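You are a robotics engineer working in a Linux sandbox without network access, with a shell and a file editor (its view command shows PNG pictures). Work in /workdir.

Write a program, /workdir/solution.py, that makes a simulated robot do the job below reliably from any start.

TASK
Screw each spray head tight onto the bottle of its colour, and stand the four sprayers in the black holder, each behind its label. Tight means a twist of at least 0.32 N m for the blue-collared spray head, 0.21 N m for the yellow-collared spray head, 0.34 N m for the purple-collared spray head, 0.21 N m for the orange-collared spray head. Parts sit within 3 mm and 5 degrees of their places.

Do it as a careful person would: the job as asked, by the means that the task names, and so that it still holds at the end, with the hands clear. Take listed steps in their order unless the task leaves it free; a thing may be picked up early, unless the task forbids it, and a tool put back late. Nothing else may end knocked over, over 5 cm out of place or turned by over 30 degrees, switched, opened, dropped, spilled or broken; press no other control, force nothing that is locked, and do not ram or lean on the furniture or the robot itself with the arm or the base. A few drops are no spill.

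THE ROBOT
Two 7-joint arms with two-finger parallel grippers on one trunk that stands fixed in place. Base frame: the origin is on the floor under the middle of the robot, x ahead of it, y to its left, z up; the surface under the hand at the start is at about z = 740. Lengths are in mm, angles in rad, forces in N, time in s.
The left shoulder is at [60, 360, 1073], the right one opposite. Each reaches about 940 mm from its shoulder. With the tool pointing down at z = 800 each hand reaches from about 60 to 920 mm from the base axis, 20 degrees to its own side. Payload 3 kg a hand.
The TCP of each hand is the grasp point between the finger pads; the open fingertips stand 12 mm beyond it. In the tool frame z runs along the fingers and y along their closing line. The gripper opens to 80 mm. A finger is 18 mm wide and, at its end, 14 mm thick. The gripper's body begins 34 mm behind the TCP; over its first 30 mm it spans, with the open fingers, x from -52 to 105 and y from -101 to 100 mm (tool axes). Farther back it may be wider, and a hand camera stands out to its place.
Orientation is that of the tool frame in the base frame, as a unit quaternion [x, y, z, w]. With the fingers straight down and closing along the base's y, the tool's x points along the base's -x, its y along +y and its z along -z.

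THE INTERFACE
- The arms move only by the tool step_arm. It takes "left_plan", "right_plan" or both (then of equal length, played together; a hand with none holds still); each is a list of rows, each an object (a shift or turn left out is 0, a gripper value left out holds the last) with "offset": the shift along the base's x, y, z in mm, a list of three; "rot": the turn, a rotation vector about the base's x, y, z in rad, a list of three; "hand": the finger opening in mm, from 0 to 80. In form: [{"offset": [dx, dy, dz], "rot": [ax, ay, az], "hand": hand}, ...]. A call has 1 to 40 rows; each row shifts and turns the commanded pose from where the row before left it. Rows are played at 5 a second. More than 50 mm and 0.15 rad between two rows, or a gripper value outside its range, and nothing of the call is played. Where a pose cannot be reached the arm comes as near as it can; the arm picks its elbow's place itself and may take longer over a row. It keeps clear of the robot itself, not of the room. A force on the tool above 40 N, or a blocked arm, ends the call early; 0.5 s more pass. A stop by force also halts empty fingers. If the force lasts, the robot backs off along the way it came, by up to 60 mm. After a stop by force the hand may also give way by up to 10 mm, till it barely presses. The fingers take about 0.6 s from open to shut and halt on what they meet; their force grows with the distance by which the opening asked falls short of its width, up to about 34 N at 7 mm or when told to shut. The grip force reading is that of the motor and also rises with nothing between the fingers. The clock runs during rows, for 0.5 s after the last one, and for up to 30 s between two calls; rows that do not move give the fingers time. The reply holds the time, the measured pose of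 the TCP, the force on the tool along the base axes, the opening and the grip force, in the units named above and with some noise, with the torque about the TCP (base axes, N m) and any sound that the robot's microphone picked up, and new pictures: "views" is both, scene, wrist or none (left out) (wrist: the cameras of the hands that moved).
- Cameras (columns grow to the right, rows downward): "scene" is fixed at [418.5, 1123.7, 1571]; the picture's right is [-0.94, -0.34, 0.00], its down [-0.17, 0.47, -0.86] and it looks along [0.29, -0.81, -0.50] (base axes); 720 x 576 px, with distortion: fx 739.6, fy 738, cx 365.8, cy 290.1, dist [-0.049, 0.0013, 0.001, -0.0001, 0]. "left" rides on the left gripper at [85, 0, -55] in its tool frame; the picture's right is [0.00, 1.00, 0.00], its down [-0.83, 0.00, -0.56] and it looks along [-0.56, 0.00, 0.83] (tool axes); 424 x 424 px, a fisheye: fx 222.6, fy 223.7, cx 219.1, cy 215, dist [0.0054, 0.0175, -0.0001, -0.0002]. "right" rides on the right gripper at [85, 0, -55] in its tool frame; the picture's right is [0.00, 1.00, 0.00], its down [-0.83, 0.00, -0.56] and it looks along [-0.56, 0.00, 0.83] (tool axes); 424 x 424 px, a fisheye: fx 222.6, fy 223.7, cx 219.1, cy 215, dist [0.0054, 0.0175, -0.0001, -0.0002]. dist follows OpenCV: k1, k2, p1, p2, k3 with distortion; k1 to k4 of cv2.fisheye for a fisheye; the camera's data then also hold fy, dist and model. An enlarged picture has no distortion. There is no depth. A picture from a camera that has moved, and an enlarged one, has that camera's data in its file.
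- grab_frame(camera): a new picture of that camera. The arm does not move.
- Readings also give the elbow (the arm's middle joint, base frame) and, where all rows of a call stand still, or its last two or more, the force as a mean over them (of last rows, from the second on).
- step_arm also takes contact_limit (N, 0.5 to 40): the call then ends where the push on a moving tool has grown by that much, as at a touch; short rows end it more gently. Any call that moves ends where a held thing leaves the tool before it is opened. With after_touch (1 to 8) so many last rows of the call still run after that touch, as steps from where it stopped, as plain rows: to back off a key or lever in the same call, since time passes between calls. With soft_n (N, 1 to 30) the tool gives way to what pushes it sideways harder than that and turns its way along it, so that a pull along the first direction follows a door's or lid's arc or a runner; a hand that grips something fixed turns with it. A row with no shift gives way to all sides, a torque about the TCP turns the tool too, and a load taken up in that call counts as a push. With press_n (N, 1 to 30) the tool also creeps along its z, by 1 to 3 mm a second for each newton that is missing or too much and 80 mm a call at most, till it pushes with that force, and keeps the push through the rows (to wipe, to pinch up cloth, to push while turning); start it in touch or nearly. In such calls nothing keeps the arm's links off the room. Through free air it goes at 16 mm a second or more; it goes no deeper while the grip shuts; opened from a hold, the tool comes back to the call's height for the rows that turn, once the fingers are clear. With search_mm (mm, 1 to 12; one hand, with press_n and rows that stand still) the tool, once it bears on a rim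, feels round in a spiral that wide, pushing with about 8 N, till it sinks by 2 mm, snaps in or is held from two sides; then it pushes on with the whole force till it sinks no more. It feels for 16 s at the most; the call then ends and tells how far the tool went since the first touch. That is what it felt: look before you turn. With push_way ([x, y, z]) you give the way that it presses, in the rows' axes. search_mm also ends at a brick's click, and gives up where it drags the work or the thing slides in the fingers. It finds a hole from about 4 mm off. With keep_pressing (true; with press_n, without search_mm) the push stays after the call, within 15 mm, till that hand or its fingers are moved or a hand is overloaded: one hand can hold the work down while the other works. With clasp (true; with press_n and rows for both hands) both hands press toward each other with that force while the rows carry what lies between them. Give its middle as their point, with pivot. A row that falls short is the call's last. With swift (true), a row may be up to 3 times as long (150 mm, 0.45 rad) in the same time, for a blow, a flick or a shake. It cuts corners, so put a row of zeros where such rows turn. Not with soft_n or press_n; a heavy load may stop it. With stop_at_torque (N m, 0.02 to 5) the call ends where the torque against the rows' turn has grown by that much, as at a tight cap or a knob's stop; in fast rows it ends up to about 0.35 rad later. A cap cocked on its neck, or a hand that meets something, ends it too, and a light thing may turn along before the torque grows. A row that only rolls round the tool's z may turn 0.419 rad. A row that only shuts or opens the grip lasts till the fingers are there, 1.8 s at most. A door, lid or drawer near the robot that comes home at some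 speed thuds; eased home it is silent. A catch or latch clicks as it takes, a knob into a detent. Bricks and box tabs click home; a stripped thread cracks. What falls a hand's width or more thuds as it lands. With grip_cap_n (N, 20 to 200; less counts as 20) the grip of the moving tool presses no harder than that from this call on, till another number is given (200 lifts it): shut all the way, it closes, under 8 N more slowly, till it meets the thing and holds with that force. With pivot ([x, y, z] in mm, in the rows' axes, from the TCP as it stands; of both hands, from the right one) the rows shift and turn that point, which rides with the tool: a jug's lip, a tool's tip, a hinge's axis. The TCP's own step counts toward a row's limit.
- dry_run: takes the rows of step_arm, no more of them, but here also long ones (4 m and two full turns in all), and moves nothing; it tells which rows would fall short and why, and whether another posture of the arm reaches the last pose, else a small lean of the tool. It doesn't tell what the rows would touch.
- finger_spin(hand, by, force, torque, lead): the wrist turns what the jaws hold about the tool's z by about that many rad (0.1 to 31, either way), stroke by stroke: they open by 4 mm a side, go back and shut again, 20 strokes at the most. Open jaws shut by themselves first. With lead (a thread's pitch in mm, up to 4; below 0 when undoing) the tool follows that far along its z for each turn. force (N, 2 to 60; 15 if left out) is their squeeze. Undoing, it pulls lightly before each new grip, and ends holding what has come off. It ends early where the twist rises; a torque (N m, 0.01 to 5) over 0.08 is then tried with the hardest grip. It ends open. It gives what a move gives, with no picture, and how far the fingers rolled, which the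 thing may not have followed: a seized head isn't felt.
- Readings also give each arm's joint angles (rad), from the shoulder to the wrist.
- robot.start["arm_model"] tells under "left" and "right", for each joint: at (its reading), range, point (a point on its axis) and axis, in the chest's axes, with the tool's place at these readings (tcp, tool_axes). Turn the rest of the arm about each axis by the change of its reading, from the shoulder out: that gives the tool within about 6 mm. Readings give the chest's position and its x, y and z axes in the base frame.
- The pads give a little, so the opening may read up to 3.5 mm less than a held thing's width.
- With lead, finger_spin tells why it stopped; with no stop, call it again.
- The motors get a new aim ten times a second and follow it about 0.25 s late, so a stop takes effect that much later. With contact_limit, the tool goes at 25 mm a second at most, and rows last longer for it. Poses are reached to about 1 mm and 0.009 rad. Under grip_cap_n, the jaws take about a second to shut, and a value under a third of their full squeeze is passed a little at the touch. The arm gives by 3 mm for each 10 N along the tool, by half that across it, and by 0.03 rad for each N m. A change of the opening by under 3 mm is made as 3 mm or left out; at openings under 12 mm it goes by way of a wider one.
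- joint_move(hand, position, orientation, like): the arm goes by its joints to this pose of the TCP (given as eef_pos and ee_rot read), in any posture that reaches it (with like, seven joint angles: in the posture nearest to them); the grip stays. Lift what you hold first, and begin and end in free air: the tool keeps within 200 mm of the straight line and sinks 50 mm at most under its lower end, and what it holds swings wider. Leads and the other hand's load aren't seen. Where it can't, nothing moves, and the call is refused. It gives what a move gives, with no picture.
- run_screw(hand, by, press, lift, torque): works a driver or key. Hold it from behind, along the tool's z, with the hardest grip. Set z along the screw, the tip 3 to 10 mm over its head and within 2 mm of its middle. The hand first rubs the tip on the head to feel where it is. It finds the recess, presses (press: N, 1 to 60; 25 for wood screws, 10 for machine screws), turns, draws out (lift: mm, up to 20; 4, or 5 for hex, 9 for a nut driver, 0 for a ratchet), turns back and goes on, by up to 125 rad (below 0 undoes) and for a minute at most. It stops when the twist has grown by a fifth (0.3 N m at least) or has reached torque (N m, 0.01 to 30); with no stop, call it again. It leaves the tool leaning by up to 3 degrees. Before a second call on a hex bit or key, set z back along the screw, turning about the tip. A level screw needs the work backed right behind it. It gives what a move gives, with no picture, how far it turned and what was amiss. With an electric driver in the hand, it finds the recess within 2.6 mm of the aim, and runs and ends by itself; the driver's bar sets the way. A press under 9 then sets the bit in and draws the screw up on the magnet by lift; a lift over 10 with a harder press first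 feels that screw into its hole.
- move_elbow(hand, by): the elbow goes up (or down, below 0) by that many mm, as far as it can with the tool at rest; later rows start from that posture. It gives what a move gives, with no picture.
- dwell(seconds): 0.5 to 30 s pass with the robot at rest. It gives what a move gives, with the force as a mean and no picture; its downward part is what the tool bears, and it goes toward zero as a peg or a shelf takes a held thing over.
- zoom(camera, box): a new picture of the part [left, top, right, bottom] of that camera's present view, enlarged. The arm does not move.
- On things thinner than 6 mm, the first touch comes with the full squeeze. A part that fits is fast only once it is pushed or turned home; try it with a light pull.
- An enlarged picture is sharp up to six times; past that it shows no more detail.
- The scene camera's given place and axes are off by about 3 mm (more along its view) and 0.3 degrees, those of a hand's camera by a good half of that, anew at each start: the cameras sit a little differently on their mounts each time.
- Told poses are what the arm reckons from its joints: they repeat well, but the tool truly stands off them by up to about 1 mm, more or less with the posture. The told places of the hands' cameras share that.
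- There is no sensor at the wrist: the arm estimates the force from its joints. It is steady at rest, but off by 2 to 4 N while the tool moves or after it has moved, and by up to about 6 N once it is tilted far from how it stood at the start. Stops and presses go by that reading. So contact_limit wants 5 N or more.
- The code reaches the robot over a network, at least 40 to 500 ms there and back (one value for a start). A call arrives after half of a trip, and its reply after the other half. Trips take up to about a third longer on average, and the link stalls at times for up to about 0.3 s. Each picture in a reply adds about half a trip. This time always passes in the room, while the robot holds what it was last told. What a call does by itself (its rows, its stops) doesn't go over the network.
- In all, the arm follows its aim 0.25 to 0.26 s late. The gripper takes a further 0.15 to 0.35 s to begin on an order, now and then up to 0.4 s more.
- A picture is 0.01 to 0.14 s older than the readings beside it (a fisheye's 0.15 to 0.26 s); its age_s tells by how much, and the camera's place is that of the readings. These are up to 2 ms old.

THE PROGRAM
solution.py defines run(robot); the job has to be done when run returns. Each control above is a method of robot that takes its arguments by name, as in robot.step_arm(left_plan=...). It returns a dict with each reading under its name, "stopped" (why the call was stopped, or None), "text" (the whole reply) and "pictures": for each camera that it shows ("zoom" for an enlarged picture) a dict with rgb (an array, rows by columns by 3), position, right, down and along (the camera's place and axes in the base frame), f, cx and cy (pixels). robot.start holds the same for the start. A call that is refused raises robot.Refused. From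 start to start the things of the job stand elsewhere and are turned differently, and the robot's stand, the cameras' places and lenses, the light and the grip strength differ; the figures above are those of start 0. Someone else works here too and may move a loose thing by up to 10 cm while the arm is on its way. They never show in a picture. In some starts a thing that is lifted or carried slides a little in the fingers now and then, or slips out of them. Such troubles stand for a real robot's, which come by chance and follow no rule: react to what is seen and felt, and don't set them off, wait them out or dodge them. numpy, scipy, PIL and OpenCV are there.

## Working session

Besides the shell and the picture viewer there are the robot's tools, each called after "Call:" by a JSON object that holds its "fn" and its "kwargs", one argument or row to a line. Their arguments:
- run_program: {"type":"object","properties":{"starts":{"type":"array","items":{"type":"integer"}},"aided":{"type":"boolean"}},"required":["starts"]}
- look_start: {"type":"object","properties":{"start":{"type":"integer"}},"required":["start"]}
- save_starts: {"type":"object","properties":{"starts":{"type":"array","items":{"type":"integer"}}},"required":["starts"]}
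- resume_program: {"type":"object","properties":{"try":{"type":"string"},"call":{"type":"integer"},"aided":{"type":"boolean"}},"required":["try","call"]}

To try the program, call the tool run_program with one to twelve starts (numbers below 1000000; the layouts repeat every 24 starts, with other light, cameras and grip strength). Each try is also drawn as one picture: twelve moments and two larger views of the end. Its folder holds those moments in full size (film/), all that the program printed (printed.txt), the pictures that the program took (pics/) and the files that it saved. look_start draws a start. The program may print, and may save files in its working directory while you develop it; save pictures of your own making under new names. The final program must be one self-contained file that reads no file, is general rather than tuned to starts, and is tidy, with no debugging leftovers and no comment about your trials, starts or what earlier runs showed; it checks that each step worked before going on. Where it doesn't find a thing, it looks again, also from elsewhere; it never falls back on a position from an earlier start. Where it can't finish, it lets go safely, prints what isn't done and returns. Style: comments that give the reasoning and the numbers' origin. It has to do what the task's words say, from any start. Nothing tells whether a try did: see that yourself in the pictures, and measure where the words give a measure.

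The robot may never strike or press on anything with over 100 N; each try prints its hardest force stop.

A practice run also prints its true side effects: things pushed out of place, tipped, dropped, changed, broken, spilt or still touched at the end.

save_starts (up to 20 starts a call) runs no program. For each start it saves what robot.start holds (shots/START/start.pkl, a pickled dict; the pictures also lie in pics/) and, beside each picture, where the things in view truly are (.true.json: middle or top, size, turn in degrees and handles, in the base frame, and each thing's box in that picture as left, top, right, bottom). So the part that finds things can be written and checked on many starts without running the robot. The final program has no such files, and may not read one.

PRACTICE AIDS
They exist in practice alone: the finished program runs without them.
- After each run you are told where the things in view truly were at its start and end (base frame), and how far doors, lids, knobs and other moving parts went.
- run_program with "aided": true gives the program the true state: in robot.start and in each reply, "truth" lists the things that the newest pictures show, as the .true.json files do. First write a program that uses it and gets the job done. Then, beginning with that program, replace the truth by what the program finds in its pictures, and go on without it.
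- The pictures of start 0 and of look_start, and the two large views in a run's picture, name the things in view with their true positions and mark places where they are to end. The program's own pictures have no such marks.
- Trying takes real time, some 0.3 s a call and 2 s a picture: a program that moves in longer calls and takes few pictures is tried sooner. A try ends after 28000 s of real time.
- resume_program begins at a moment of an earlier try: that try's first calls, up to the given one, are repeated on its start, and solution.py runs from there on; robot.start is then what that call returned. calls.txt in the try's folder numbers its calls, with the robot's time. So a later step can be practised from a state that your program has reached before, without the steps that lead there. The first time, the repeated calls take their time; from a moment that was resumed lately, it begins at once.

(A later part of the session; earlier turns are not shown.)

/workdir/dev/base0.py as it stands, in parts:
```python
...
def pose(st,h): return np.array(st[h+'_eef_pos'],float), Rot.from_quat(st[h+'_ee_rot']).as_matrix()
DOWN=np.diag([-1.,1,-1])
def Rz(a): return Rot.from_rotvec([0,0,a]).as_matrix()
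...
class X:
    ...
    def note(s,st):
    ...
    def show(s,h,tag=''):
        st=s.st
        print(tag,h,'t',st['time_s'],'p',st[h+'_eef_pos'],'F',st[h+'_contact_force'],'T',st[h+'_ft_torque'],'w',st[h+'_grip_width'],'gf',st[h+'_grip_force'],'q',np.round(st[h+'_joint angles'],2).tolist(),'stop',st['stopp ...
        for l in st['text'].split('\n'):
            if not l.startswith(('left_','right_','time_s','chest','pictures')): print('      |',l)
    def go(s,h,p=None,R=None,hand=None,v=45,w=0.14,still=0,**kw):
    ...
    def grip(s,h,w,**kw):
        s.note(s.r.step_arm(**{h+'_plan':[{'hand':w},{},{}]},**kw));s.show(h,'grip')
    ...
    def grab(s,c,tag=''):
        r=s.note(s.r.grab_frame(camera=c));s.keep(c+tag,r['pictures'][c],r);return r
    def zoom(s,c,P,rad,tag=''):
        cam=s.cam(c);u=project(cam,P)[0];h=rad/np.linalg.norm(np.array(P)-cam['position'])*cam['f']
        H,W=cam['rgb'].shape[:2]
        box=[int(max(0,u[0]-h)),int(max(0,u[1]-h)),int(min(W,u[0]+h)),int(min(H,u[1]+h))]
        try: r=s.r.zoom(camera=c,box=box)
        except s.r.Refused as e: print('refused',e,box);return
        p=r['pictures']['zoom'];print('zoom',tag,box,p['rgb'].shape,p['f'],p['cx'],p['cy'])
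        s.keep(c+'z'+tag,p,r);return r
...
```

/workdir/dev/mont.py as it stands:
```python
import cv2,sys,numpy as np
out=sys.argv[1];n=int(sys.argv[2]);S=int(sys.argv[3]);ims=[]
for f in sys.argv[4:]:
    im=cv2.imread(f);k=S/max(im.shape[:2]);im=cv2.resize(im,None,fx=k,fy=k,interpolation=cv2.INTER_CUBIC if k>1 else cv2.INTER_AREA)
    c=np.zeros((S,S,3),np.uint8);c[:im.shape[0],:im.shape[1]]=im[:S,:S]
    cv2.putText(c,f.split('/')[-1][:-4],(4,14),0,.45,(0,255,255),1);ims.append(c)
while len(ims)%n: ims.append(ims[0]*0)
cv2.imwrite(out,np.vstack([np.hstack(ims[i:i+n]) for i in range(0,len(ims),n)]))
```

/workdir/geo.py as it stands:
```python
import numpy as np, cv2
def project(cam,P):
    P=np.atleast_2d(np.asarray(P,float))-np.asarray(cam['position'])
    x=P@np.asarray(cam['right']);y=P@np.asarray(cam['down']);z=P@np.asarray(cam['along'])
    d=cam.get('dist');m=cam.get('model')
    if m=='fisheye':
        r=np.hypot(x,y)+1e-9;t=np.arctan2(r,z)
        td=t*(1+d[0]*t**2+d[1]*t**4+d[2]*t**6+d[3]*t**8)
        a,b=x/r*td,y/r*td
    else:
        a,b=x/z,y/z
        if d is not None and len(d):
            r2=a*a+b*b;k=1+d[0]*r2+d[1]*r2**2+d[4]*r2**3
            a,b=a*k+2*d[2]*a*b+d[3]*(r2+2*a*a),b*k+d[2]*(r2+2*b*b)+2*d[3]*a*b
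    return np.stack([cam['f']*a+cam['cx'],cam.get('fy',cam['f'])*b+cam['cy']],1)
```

View /workdir/pics/a.png

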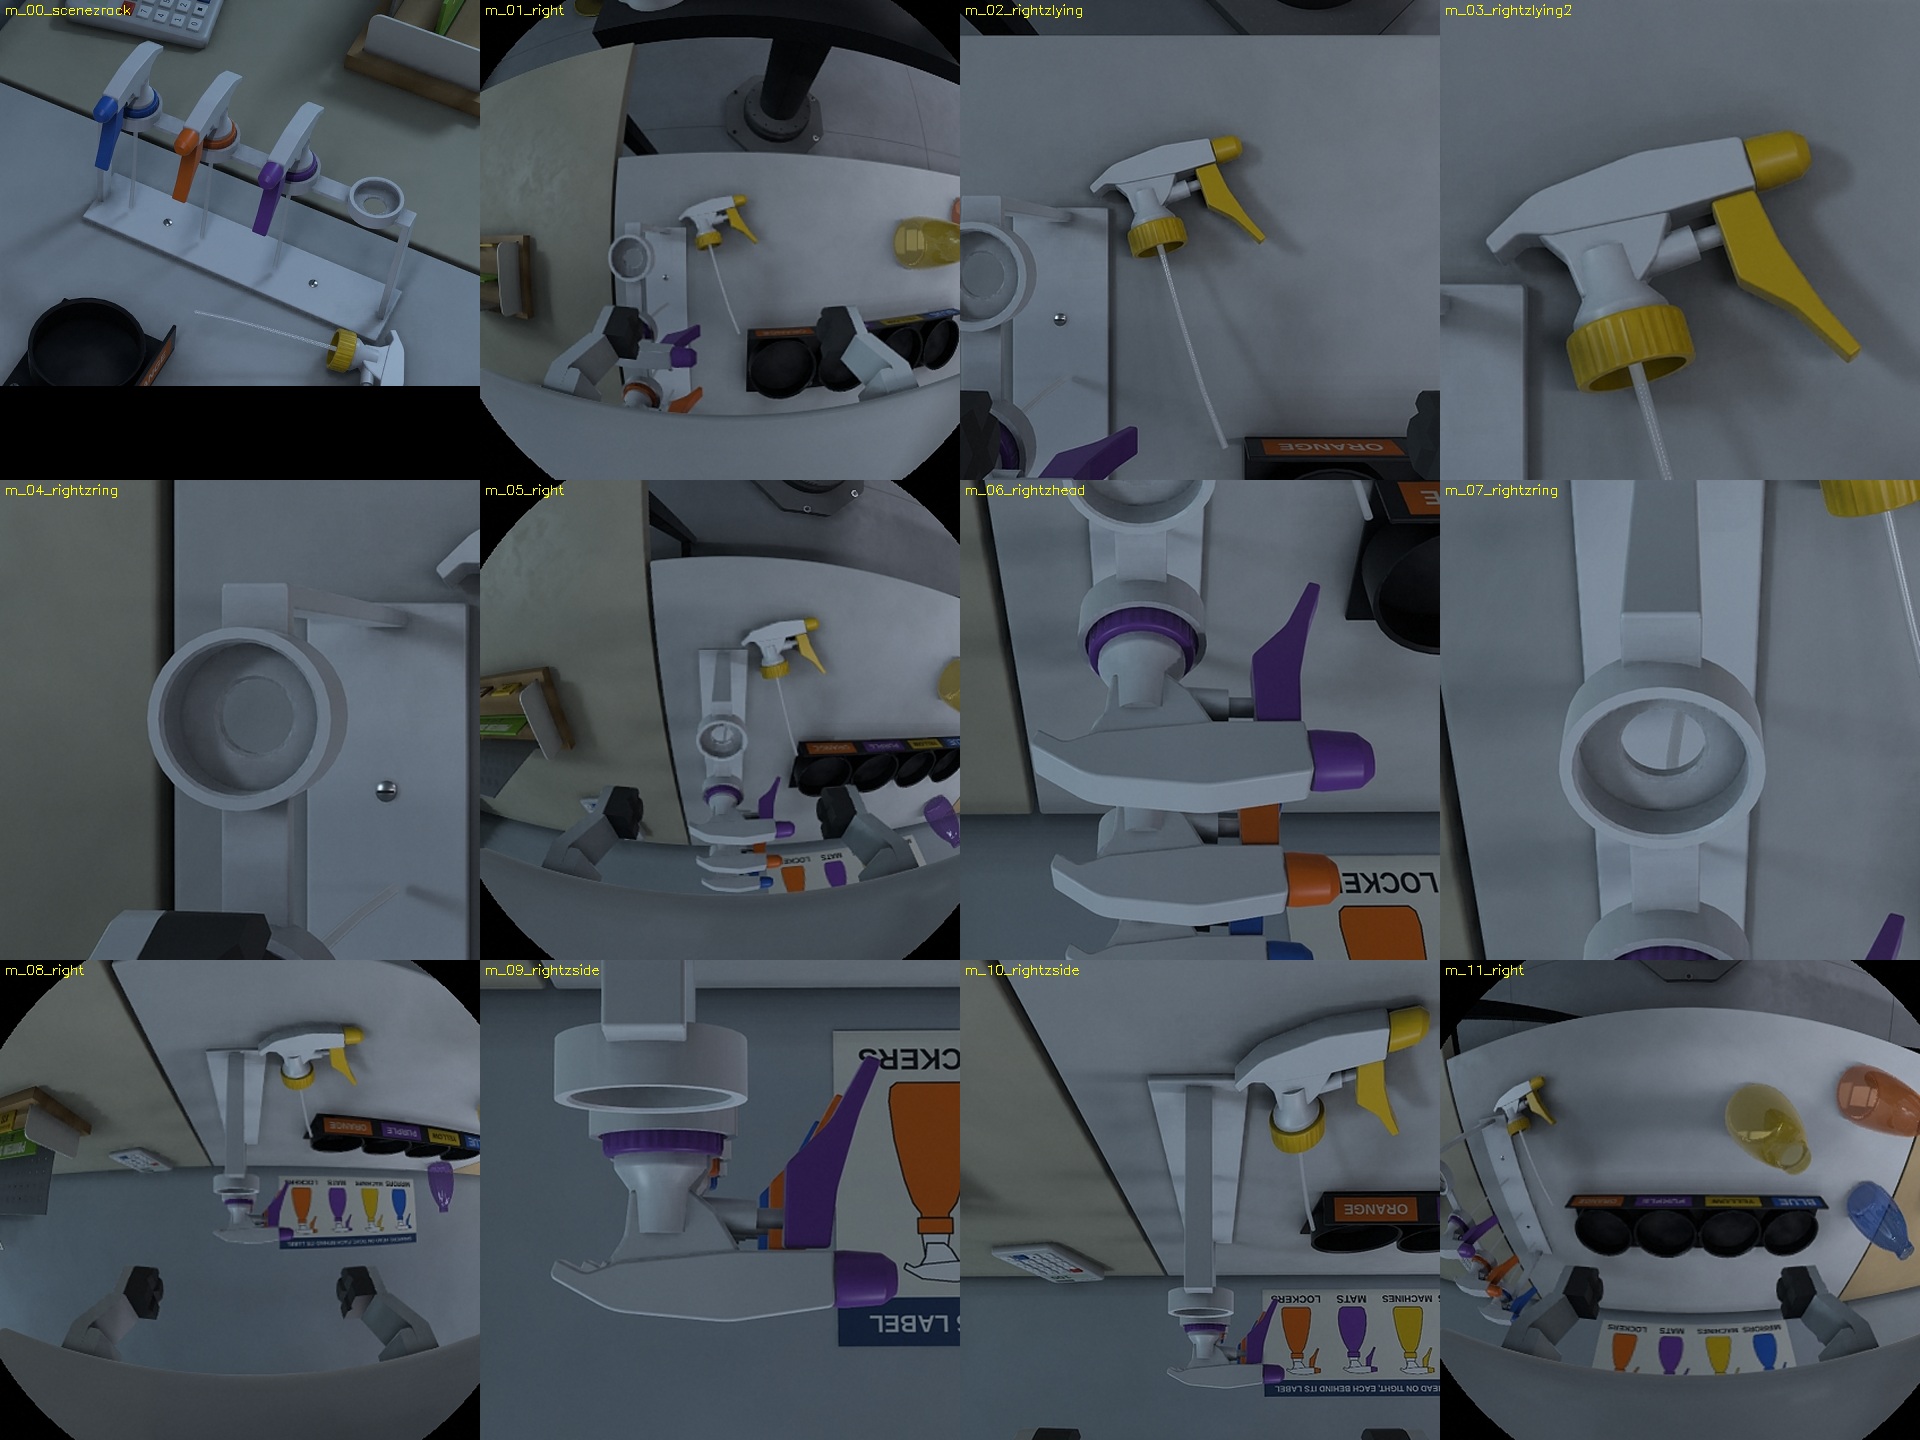

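View /workdir/pics/b.png

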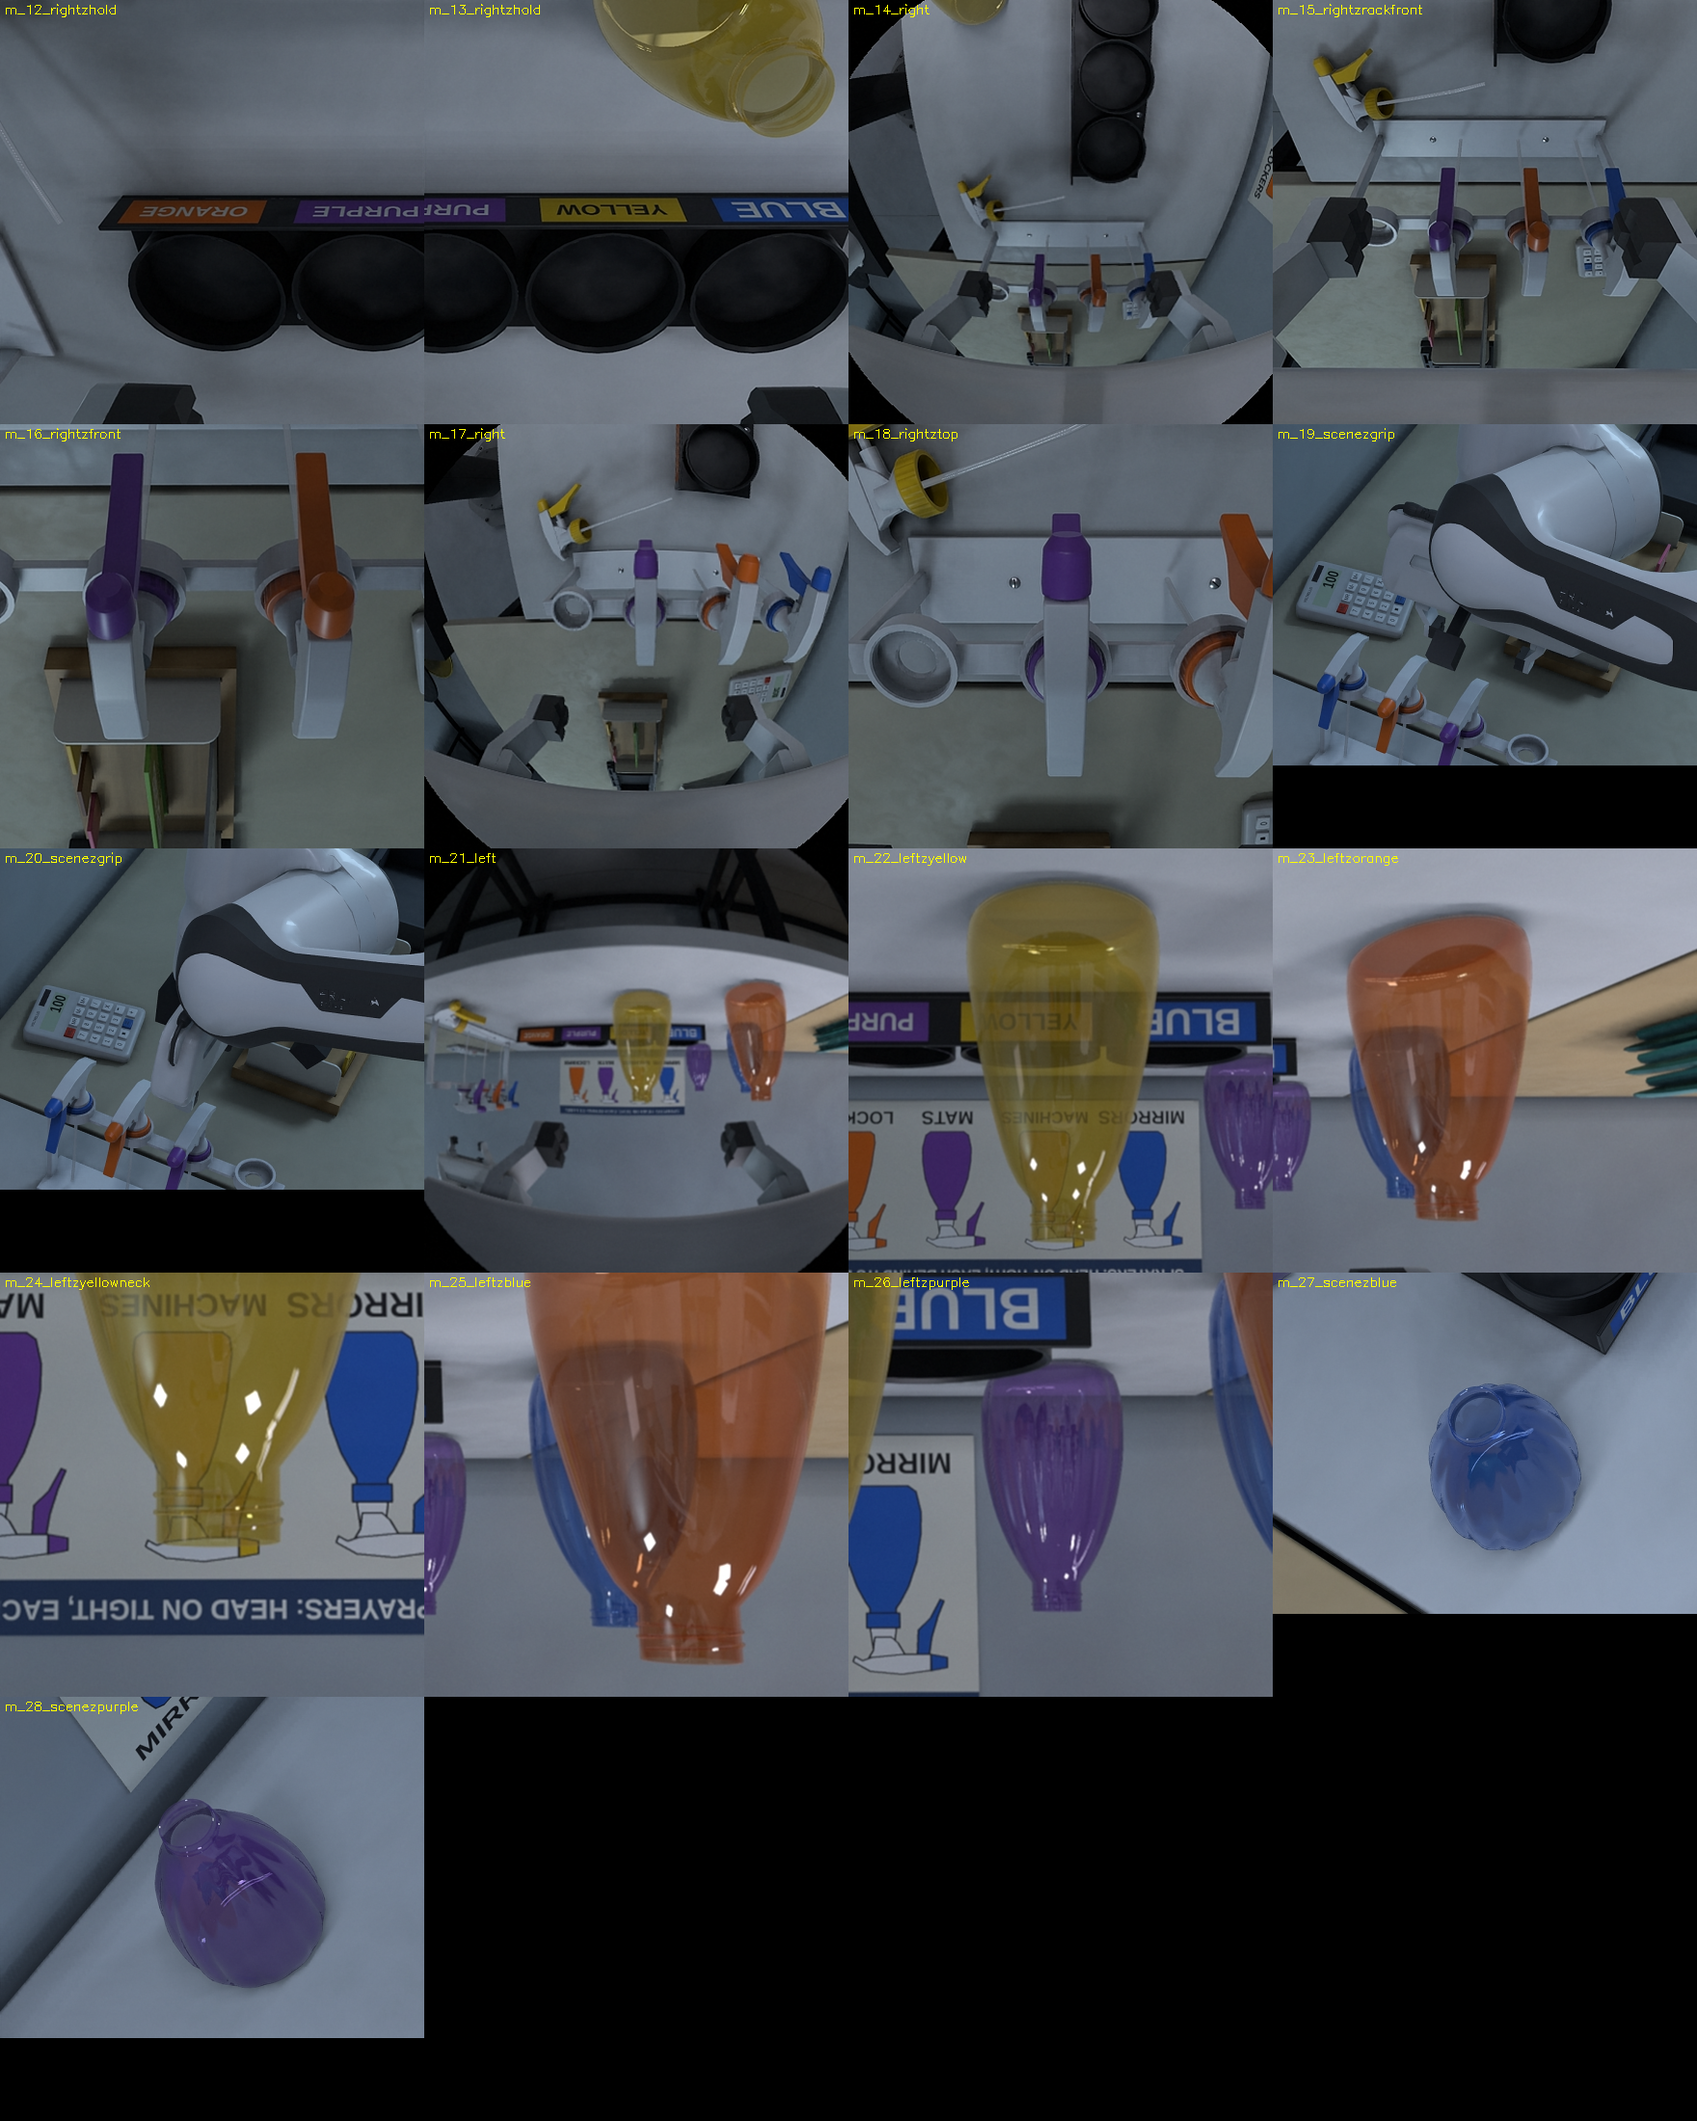

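```bash
cd /workdir && cat > dev/rect.py <<'E'
import sys;sys.path.insert(0,'/workdir')
import numpy as np,cv2,pickle
from geo import project
def rect(pic,O,U,V,ur,vr,s=6,grid=10,gain=1.5):
    us=np.arange(ur[0],ur[1],1/s);vs=np.arange(vr[1],vr[0],-1/s)
    uu,vv=np.meshgrid(us,vs)
    P=np.array(O,float)+uu.reshape(-1,1)*np.array(U,float)+vv.reshape(-1,1)*np.array(V,float)
    px=project(pic,P).astype(np.float32).reshape(*uu.shape,2)
    im=cv2.remap(pic['rgb'][:,:,::-1].copy(),px[...,0],px[...,1],cv2.INTER_CUBIC)
    im=np.clip(im*gain,0,255).astype(np.uint8);o=im.copy()
    for u in range(int(np.ceil(ur[0]/grid))*grid,ur[1],grid):
        c=int(round((u-ur[0])*s));cv2.line(o,(c,0),(c,9999),(0,255,0),1)
    for v in range(int(np.ceil(vr[0]/grid))*grid,vr[1],grid):
        c=int(round((vr[1]-v)*s));cv2.line(o,(0,c),(9999,c),(0,255,0),1)
    im=cv2.addWeighted(im,.75,o,.25,0)
    for u in range(int(np.ceil(ur[0]/grid))*grid,ur[1],grid): cv2.putText(im,str(u),(int((u-ur[0])*s)+1,12),0,.38,(0,255,255),1)
    for v in range(int(np.ceil(vr[0]/grid))*grid,vr[1],grid): cv2.putText(im,str(v),(0,int((vr[1]-v)*s)-1),0,.38,(0,255,255),1)
    return im
def hs(ims):
    H=max(i.shape[0] for i in ims);return np.hstack([cv2.copyMakeBorder(i,0,H-i.shape[0],0,4,0) for i in ims])
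def vs(ims):
    H=max(i.shape[1] for i in ims);return np.vstack([cv2.copyMakeBorder(i,0,4,0,H-i.shape[1],0) for i in ims])
E
cd dev; python3 -c "
from rect import *
L=pickle.load(open('../runs/004_start10/log.pkl','rb'))
print(L[3]['truth'])
a=rect(L[9]['pic'],[673,-297,740],[0,1,0],[0,0,1],(-45,70),(100,200),6)
b=rect(L[18]['pic'],[673,-297,922],[1,0,0],[0,1,0],(-30,30),(-45,70),6)
c=rect(L[22]['pic'],[590,85,740],[0,1,0],[0,0,1],(-50,50),(-5,150),5)
d=np.array([941,257,0])-L[26]['pic']['position'];d[2]=0;d/=np.linalg.norm(d)
d=rect(L[26]['pic'],[941,257,740],[-d[1],d[0],0],[0,0,1],(-50,50),(-5,150),5)
e=rect(L[10]['pic'],[673,-297,740],[0,1,0],[0,0,1],(-45,70),(-5,200),4)
f=rect(L[9]['pic'],[603,-297,740],[0,1,0],[0,0,1],(-30,30),(100,160),6)
cv2.imwrite('../pics/a.png',vs([hs([a,b,f]),hs([c,d,e])]))
"
```

```text
[{'name': 'blue bottle', 'centre': [715.0, 301.0, 809.0], 'size': [79.0, 79.0, 139.0], 'yaw': 3.0, 'tilt': 0, 'foot_top_z': [740.0, 879.0]}, {'name': 'yellow bottle', 'centre': [590.0, 85.0, 811.0], 'size': [83.0, 83.0, 142.0], 'yaw': 177.0, 'tilt': 0, 'foot_top_z': [740.0, 882.0]}, {'name': 'purple bottle', 'centre': [941.0, 257.0, 809.0], 'size': [79.0, 79.0, 139.0], 'yaw': -58.0, 'tilt': 0, 'foot_top_z': [740.0, 879.0]}, {'name': 'orange bottle', 'centre': [542.0, 234.0, 811.0], 'size': [83.0, 83.0, 142.0], 'yaw': -94.0, 'tilt': 0, 'foot_top_z': [740.0, 882.0]}, {'name': 'blue-collared spray head', 'centre': [813.0, -285.0, 839.0], 'size': [95.0, 34.0, 178.0], 'yaw': -90.0, 'tilt': 0, 'foot_top_z': [750.0, 928.0]}, {'name': 'yellow-collared spray head', 'centre': [616.0, -214.0, 764.0], 'size': [95.0, 34.0, 178.0], 'yaw': -73.0, 'tilt': 101, 'foot_top_z': [729.0, 800.0]}, {'name': 'purple-collared spray head', 'centre': [673.0, -285.0, 839.0], 'size': [95.0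, 34.0, 178.0], 'yaw': -90.0, 'tilt': 0, 'foot_top_z': [750.0, 928.0]}, {'name': 'orange-collared spray head', 'centre': [743.0, -285.0, 839.0], 'size': [95.0, 34.0, 178.0], 'yaw': -90.0, 'tilt': 0, 'foot_top_z': [750.0, 928.0]}, {'name': 'purple trigger', 'centre': [673.0, -257.0, 885.0], 'moves': 'turns', 'axis': [-1.0, 0.0, 0.0], 'pivot': [673.0, -262.0, 911.0], 'now': -0.0, 'shut_open': [0.0, 20.0]}, {'name': 'orange trigger', 'centre': [743.0, -257.0, 885.0], 'moves': 'turns', 'axis': [-1.0, 0.0, 0.0], 'pivot': [743.0, -262.0, 911.0], 'now': -0.0, 'shut_open': [0.0, 20.0]}, {'name': 'blue trigger', 'centre': [813.0, -257.0, 885.0], 'moves': 'turns', 'axis': [-1.0, 0.0, 0.0], 'pivot': [813.0, -262.0, 911.0], 'now': -0.0, 'shut_open': [0.0, 20.0]}, {'name': 'yellow trigger', 'centre': [565.0, -200.0, 755.0], 'moves': 'turns', 'axis': [0.19, 0.03, -0.98], 'pivot': [542.0, -213.0, 750.0], 'now': -0.0, 'shut_open': [0.0, 20.0]}, {'name': 'lane divider', 'centre': [648.0, -575.0, 775.0], 'size': [3.0, 120.0, 58.0], 'yaw': -90.0, 'tilt': 0, 'foot_top_z': [746.0, 804.0]}]
```

View /workdir/pics/a.png

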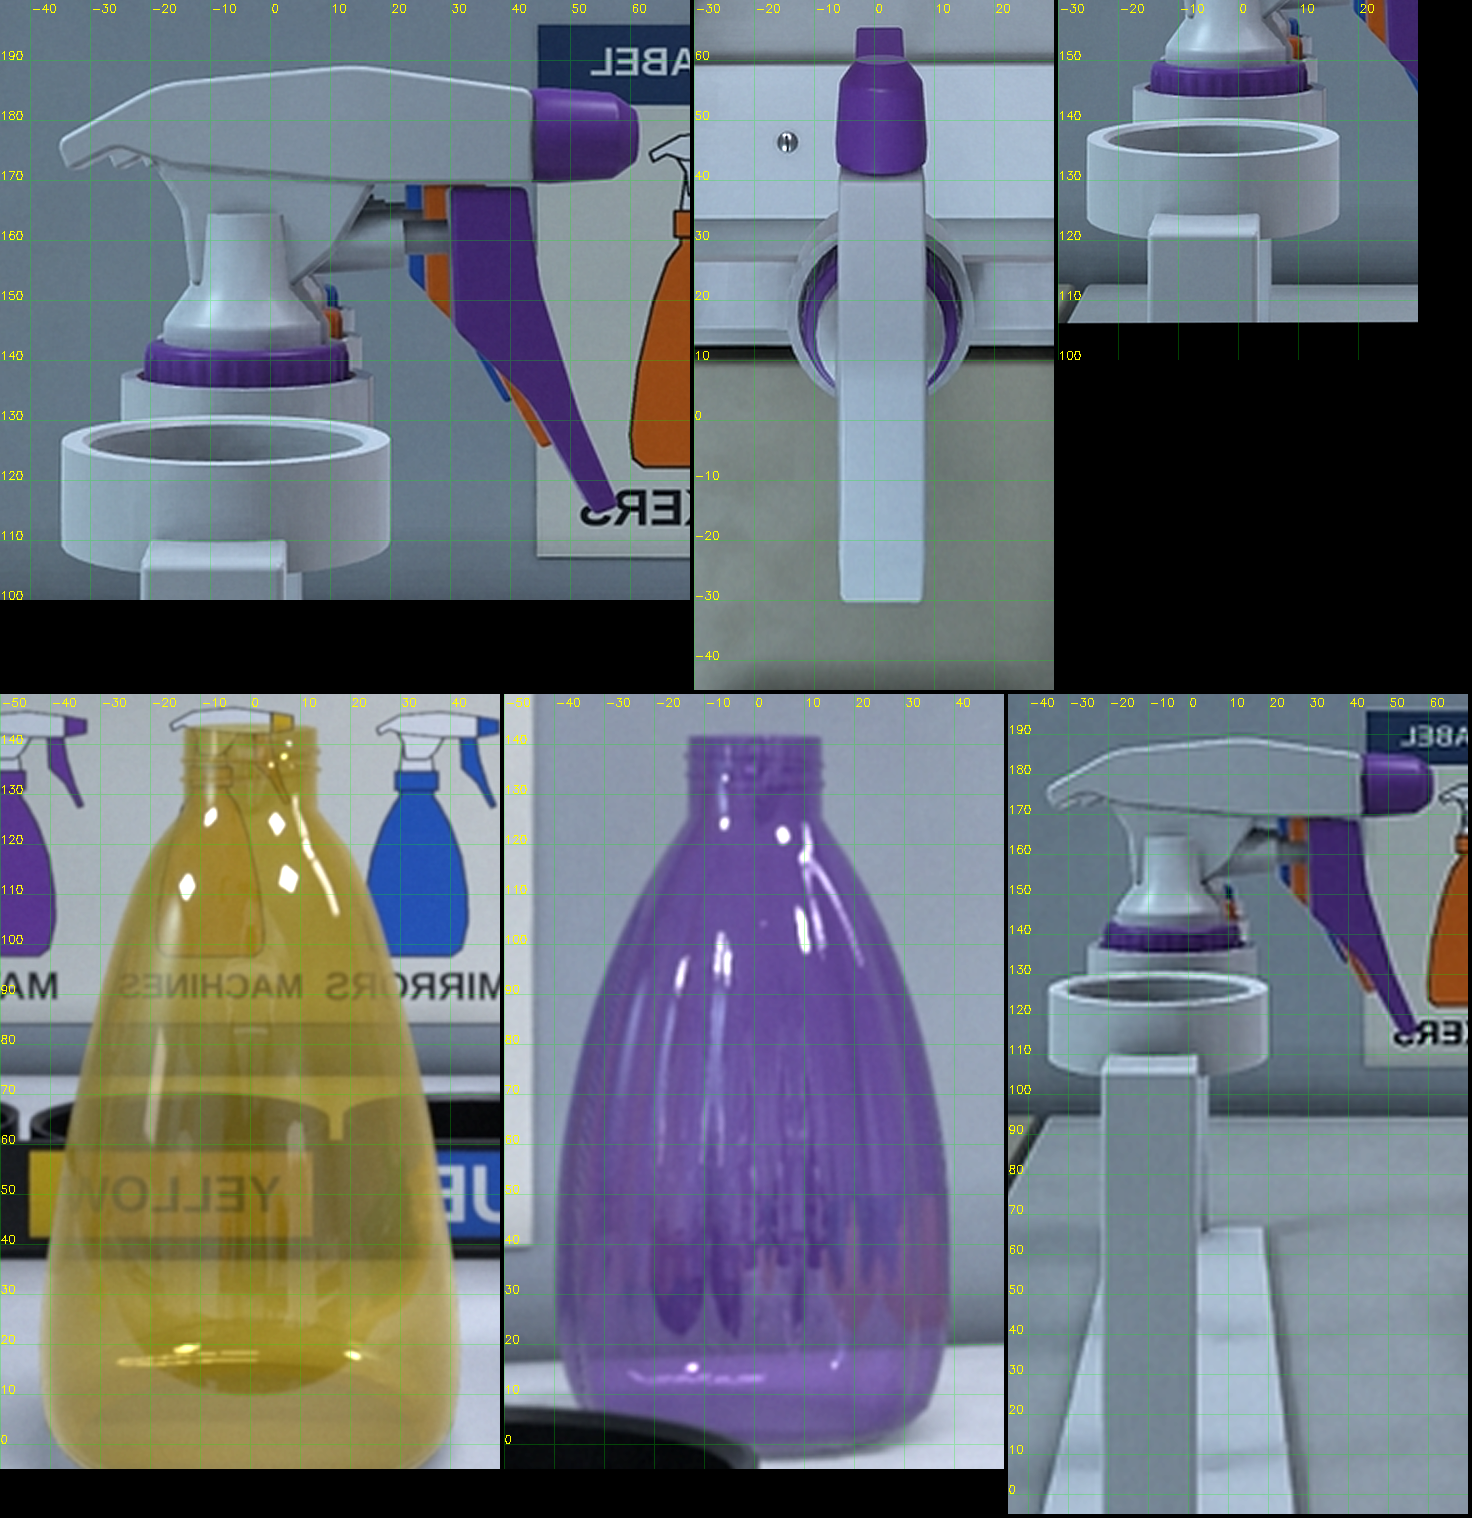

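```bash
cd /workdir && cat > dev/e2.py <<'E'
def tr(x,r,col='yellow'):
    for t in r.get('truth') or []:
        if col in t['name']: print('    TRUE',t['name'],t['centre'],t.get('yaw'),t.get('tilt'),t.get('foot_top_z'),t.get('now'))
def run(robot):
    x=X(robot)
    x.go('left',[350,400,1150])
    R=Rz(np.pi/2)@DOWN
    x.go('right',[503,-500,1000],R,hand=40,still=2)
    x.go('right',[503,-500,918],R,v=15,still=2,contact_limit=8)
    x.grab('right')
    x.grip('right',0)
    tr(x,x.grab('right'))
    x.go('right',[503,-500,1075],R,v=15,still=2)
    tr(x,x.grab('right'))
    x.zoom('right',[503,-500,990],90,'held')
    R=Rz(np.pi)@DOWN
    x.go('right',[482,-30,1075],R,still=2)
    x.go('right',[482,-30,1075],R,still=2)
    x.grab('right');x.zoom('right',[482,-30,890],60,'over')
    x.go('right',[482,-30,950],R,v=10,still=2,contact_limit=6)
    tr(x,x.zoom('right',[482,-30,890],40,'near'))
    x.go('right',[482,-30,915],R,v=2,contact_limit=6)
    tr(x,x.zoom('right',[482,-30,890],40,'touch'))
    x.note(robot.step_arm(right_plan=[{}]*5,press_n=10));x.show('right','press')
    tr(x,x.zoom('scene',[482,-30,860],90,'press'))
    for k in range(5):
        for i in range(4):
            x.note(robot.step_arm(right_plan=[{'rot':[0,0,-np.pi/32]}]*8,press_n=20,stop_at_torque=0.3));x.show('right','turn')
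            if x.st['stopped']: break
        stop=x.st['stopped']
        tr(x,x.zoom('scene',[482,-30,860],90,'turn'))
        if stop: break
        p,Rn=pose(x.st,'right')
        x.grip('right',40)
        x.go('right',p+[0,0,35])
        x.note(robot.step_arm(right_plan=[{'rot':[0,0,np.pi/8]}]*8));x.show('right','back')
        x.go('right',p,Rz(np.pi)@Rn,v=10,still=2)
        x.grip('right',0)
    x.note(robot.dwell(seconds=1));x.show('right','dwell')
    x.grip('right',40)
    p,Rn=pose(x.st,'right')
    x.go('right',p+[0,0,100])
    tr(x,x.zoom('scene',[482,-30,860],90,'end'))
E
sed -i "s/if not l.startswith(('left_','right_','time_s','chest','pictures'))/if not l.startswith(('left_','right_','time_s','chest','pictures','right joints allow','left joints allow'))/" dev/base0.py
cat dev/base0.py dev/e2.py > solution.py
```

```text
(no output)
```

Call:
{"fn": "run_program", "kwargs": {
  "starts": [6],
  "aided": true
}}

```text
start 6: the program ran to its end; ended at 47 s after 26 calls; force stops 0; side effects: none; picture: runs/005_start6/film.png
truly, at the start (base frame, mm): blue bottle middle [617.0, 81.0, 809.0], turned -81.0 degrees; yellow bottle middle [482.0, -30.0, 811.0], turned -97.0 degrees; purple bottle middle [834.0, 55.0, 809.0], turned -53.0 degrees; orange bottle middle [475.0, 104.0, 811.0], turned -23.0 degrees; blue-collared spray head middle [713.0, -485.0, 839.0], turned -90.0 degrees; yellow-collared spray head middle [503.0, -485.0, 839.0], turned -90.0 degrees; purple-collared spray head middle [573.0, -485.0, 839.0], turned -90.0 degrees; orange-collared spray head middle [643.0, -485.0, 839.0], turned -90.0 degrees; yellow trigger middle [503.0, -457.0, 885.0], turned to -0.0 degrees (shut 0.0, open 20.0); purple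 trigger middle [573.0, -457.0, 885.0], turned to -0.0 degrees (shut 0.0, open 20.0); orange trigger middle [643.0, -457.0, 885.0], turned to -0.0 degrees (shut 0.0, open 20.0); blue trigger middle [713.0, -457.0, 885.0], turned to -0.0 degrees (shut 0.0, open 20.0)
truly, at the end (base frame, mm): blue bottle middle [617.0, 81.0, 809.0], turned -81.0 degrees; yellow bottle middle [481.0, -25.0, 811.0], turned -107.0 degrees; purple bottle middle [834.0, 55.0, 809.0], turned -53.0 degrees; orange bottle middle [475.0, 104.0, 811.0], turned -23.0 degrees; blue-collared spray head middle [713.0, -485.0, 839.0], turned -90.0 degrees; yellow-collared spray head middle [482.0, -14.0, 853.0], turned -85.0 degrees; purple-collared spray head middle [573.0, -485.0, 839.0], turned -90.0 degrees; orange-collared spray head middle [643.0, -485.0, 839.0], turned -90.0 degrees; yellow trigger middle [479.0, 14.0, 899.0], turned to -0.0 degrees (shut 0.0, open 20.0); folded teal t-shirt middle [467.0, 428.0, 788.0], turned -90.0 degrees; folded teal t-shirt middle [466.0, 423.0, 769.0], turned -89.0 degrees; folded teal t-shirt middle [462.0, 428.0, 750.0], turned -91.0 degrees
truly, parts that move: yellow trigger turns from 0 (shut) to 20 (open) degrees: -0 at the start, -0 to -0 on the way, -0 at the end; purple trigger turns from 0 (shut) to 20 (open) degrees: -0 at the start, -0 to -0 on the way, -0 at the end; orange trigger turns from 0 (shut) to 20 (open) degrees: -0 at the start, -0 to -0 on the way, -0 at the end; blue trigger turns from 0 (shut) to 20 (open) degrees: -0 at the start, -0 to -0 on the way, -0 at the end
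 as the tool got
      | stopped in row 12 (right hand): the force on the tool changed by as much as was asked; the commanded pose now lies on the row's line, as far along as the tool got
zoom touch [150, 174, 287, 311] (424, 424, 3) 626.0 213.8 123.7
    TRUE yellow bottle [482.0, -30.0, 811.0] -97.0 0 [740.0, 882.0] None
    TRUE yellow-collared spray head [468.0, -30.0, 853.0] 0.0 0 [764.0, 943.0] None
    TRUE yellow trigger [439.0, -30.0, 899.0] None None None -0.0
press right t 35.1 p [482.8, -30.1, 932.1] F [0.6, -2.2, 8.5] T [0.18, 0.13, -0.11] w 14.4 gf 34.0 q [0.76, 0.16, -0.1, 2.26, 0.02, 0.72, -2.5] stop None
zoom press [196, 197, 309, 310] (579, 720, 3) 3445.5 938.1 477.1
    TRUE yellow bottle [482.0, -30.0, 811.0] -97.0 0 [740.0, 882.0] None
    TRUE yellow-collared spray head [468.0, -30.0, 853.0] 0.0 0 [764.0, 942.0] None
    TRUE yellow trigger [440.0, -30.0, 899.0] None None None -0.0
turn right t 38.6 p [484.0, -29.5, 931.9] F [-1.0, -0.8, 20.4] T [0.08, 0.11, -0.15] w 14.4 gf 34.4 q [0.81, 0.16, -0.15, 2.26, 0.04, 0.71, -1.72] stop None
turn right t 41.0 p [483.8, -29.2, 931.9] F [-0.5, -0.1, -1.3] T [0.12, -0.08, 0.04] w 14.4 gf 33.9 q [0.86, 0.16, -0.19, 2.26, 0.05, 0.72, -1.04] stop stopped in row 8 (right hand): the torque grew by the amount asked; the commanded pose is now the measured one
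      | stopped in row 8 (right hand): the torque grew by the amount asked; the commanded pose is now the measured one
zoom turn [196, 197, 309, 310] (579, 720, 3) 3445.5 938.1 477.1
    TRUE yellow bottle [481.0, -25.0, 811.0] -107.0 0 [740.0, 882.0] None
    TRUE yellow-collared spray head [482.0, -14.0, 853.0] -85.0 1 [763.0, 943.0] None
    TRUE yellow trigger [479.0, 14.0, 900.0] None None None -0.0
dwell right t 43.2 p [483.9, -29.4, 931.8] F [-0.7, -0.2, -1.0] T [0.09, -0.09, 0.04] w 14.4 gf 33.9 q [0.86, 0.16, -0.19, 2.26, 0.05, 0.72, -1.04] stop None
grip right t 44.9 p [483.9, -29.4, 931.8] F [-0.7, -0.2, -1.0] T [0.09, -0.09, 0.05] w 40.4 gf 0.1 q [0.86, 0.16, -0.19, 2.26, 0.05, 0.72, -1.04] stop None
go right t 46.2 p [484.2, -30.3, 1031.6] F [1.0, -0.4, -0.8] T [0.19, 0.06, -0.11] w 40.4 gf 0.1 q [0.84, 0.01, -0.18, 2.17, 0.0, 0.96, -1.01] stop None
zoom end [196, 197, 309, 310] (579, 720, 3) 3445.5 938.1 477.1
    TRUE yellow bottle [481.0, -25.0, 811.0] -107.0 0 [740.0, 882.0] None
    TRUE yellow-collared spray head [482.0, -14.0, 853.0] -85.0 0 [764.0, 942.0] None
    TRUE yellow trigger [479.0, 14.0, 899.0] None None None -0.0
```

```bash
cd /workdir && head -24 runs/005_start6/printed.txt | cut -c1-250; cat runs/005_start6/calls.txt | cut -c1-150 | head -30; python3 dev/mont.py pics/a.png 4 440 runs/005_start6/m_*.png
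```

```text
go left t 3.2 p [350.9, 398.8, 1149.8] F [-0.2, 0.5, -0.7] T [0.08, -0.04, 0.05] w 80.0 gf 0.2 q [0.29, -0.91, -0.31, 2.6, -0.24, 1.44, 0.13] stop None
go right t 6.7 p [502.2, -500.2, 1000.2] F [-1.0, -0.1, 1.2] T [0.13, -0.09, -0.17] w 40.0 gf 0.0 q [0.24, -0.18, -0.55, 2.45, -0.13, 0.85, -1.78] stop None
go right t 11.2 p [502.8, -499.9, 918.3] F [-0.3, -0.9, 0.0] T [0.39, -0.11, -0.19] w 40.0 gf 0.1 q [0.25, 0.01, -0.56, 2.51, 0.0, 0.63, -1.88] stop None
grip right t 13.5 p [502.7, -499.9, 918.3] F [-0.3, -0.9, -0.1] T [0.38, -0.12, -0.19] w 14.4 gf 33.8 q [0.25, 0.01, -0.56, 2.51, 0.0, 0.63, -1.88] stop None
    TRUE yellow bottle [482.0, -30.0, 811.0] -97.0 0 [740.0, 882.0] None
    TRUE yellow-collared spray head [502.0, -485.0, 839.0] -90.0 1 [750.0, 929.0] None
    TRUE yellow trigger [502.0, -457.0, 885.0] None None None -0.0
go right t 17.2 p [502.5, -500.1, 1074.9] F [-1.0, -0.5, -2.2] T [0.39, -0.19, -0.14] w 14.4 gf 33.9 q [0.22, -0.28, -0.5, 2.33, -0.16, 1.07, -1.75] stop None
    TRUE yellow bottle [482.0, -30.0, 811.0] -97.0 0 [740.0, 882.0] None
    TRUE yellow-collared spray head [502.0, -486.0, 996.0] -90.0 0 [906.0, 1085.0] None
    TRUE yellow trigger [502.0, -457.0, 1042.0] None None None -0.0
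zoom held [96, 82, 340, 326] (424, 424, 3) 303.5 214.1 235.0
go right t 21.4 p [482.2, -29.1, 1074.5] F [0.1, -1.3, -2.2] T [0.21, 0.13, -0.01] w 14.4 gf 34.1 q [0.79, -0.03, -0.13, 2.1, 0.0, 1.08, -2.48] stop None
go right t 22.7 p [482.0, -30.5, 1074.8] F [-0.1, -1.1, -2.2] T [0.24, 0.03, -0.04] w 14.4 gf 34.0 q [0.79, -0.04, -0.13, 2.1, -0.01, 1.07, -2.47] stop None
zoom over [166, 106, 270, 210] (424, 424, 3) 820.0 216.5 442.2
go right t 29.5 p [482.8, -30.3, 950.2] F [0.8, -0.2, -0.3] T [0.17, 0.05, -0.31] w 14.4 gf 34.5 q [0.77, 0.13, -0.11, 2.25, 0.02, 0.77, -2.49] stop None
zoom near [157, 163, 280, 286] (424, 424, 3) 722.5 213.9 177.8
    TRUE yellow bottle [482.0, -30.0, 811.0] -97.0 0 [740.0, 882.0] None
    TRUE yellow-collared spray head [468.0, -30.0, 871.0] 0.0 0 [782.0, 961.0] None
    TRUE yellow trigger [440.0, -30.0, 917.0] None None None -0.0
go right t 33.0 p [482.6, -30.3, 932.1] F [1.1, -0.9, 0.0] T [0.23, 0.0, -0.14] w 14.4 gf 33.4 q [0.76, 0.16, -0.1, 2.26, 0.02, 0.72, -2.5] stop stopped in row 12 (right hand): the force on the tool changed by as much as was asked; the commanded pose
      | stopped in row 12 (right hand): the force on the tool changed by as much as was asked; the commanded pose now lies on the row's line, as far along as the tool got
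zoom touch [150, 174, 287, 311] (424, 424, 3) 626.0 213.8 123.7
    TRUE yellow bottle [482.0, -30.0, 811.0] -97.0 0 [740.0, 882.0] None
1 3.2 s step_arm
2 6.7 s step_arm
3 11.2 s step_arm
4 11.4 s grab_frame
5 13.5 s step_arm
6 13.7 s grab_frame
7 17.2 s step_arm
8 17.4 s grab_frame
9 17.8 s zoom
10 21.4 s step_arm
11 22.7 s step_arm
12 22.9 s grab_frame
13 23.3 s zoom
14 29.5 s step_arm
15 29.8 s zoom
16 33.0 s step_arm
17 33.2 s zoom
18 35.1 s step_arm
19 35.3 s zoom
20 38.6 s step_arm
21 41.0 s step_arm
22 41.3 s zoom
23 43.2 s dwell
24 44.9 s step_arm
25 46.2 s step_arm
26 46.5 s zoom
```

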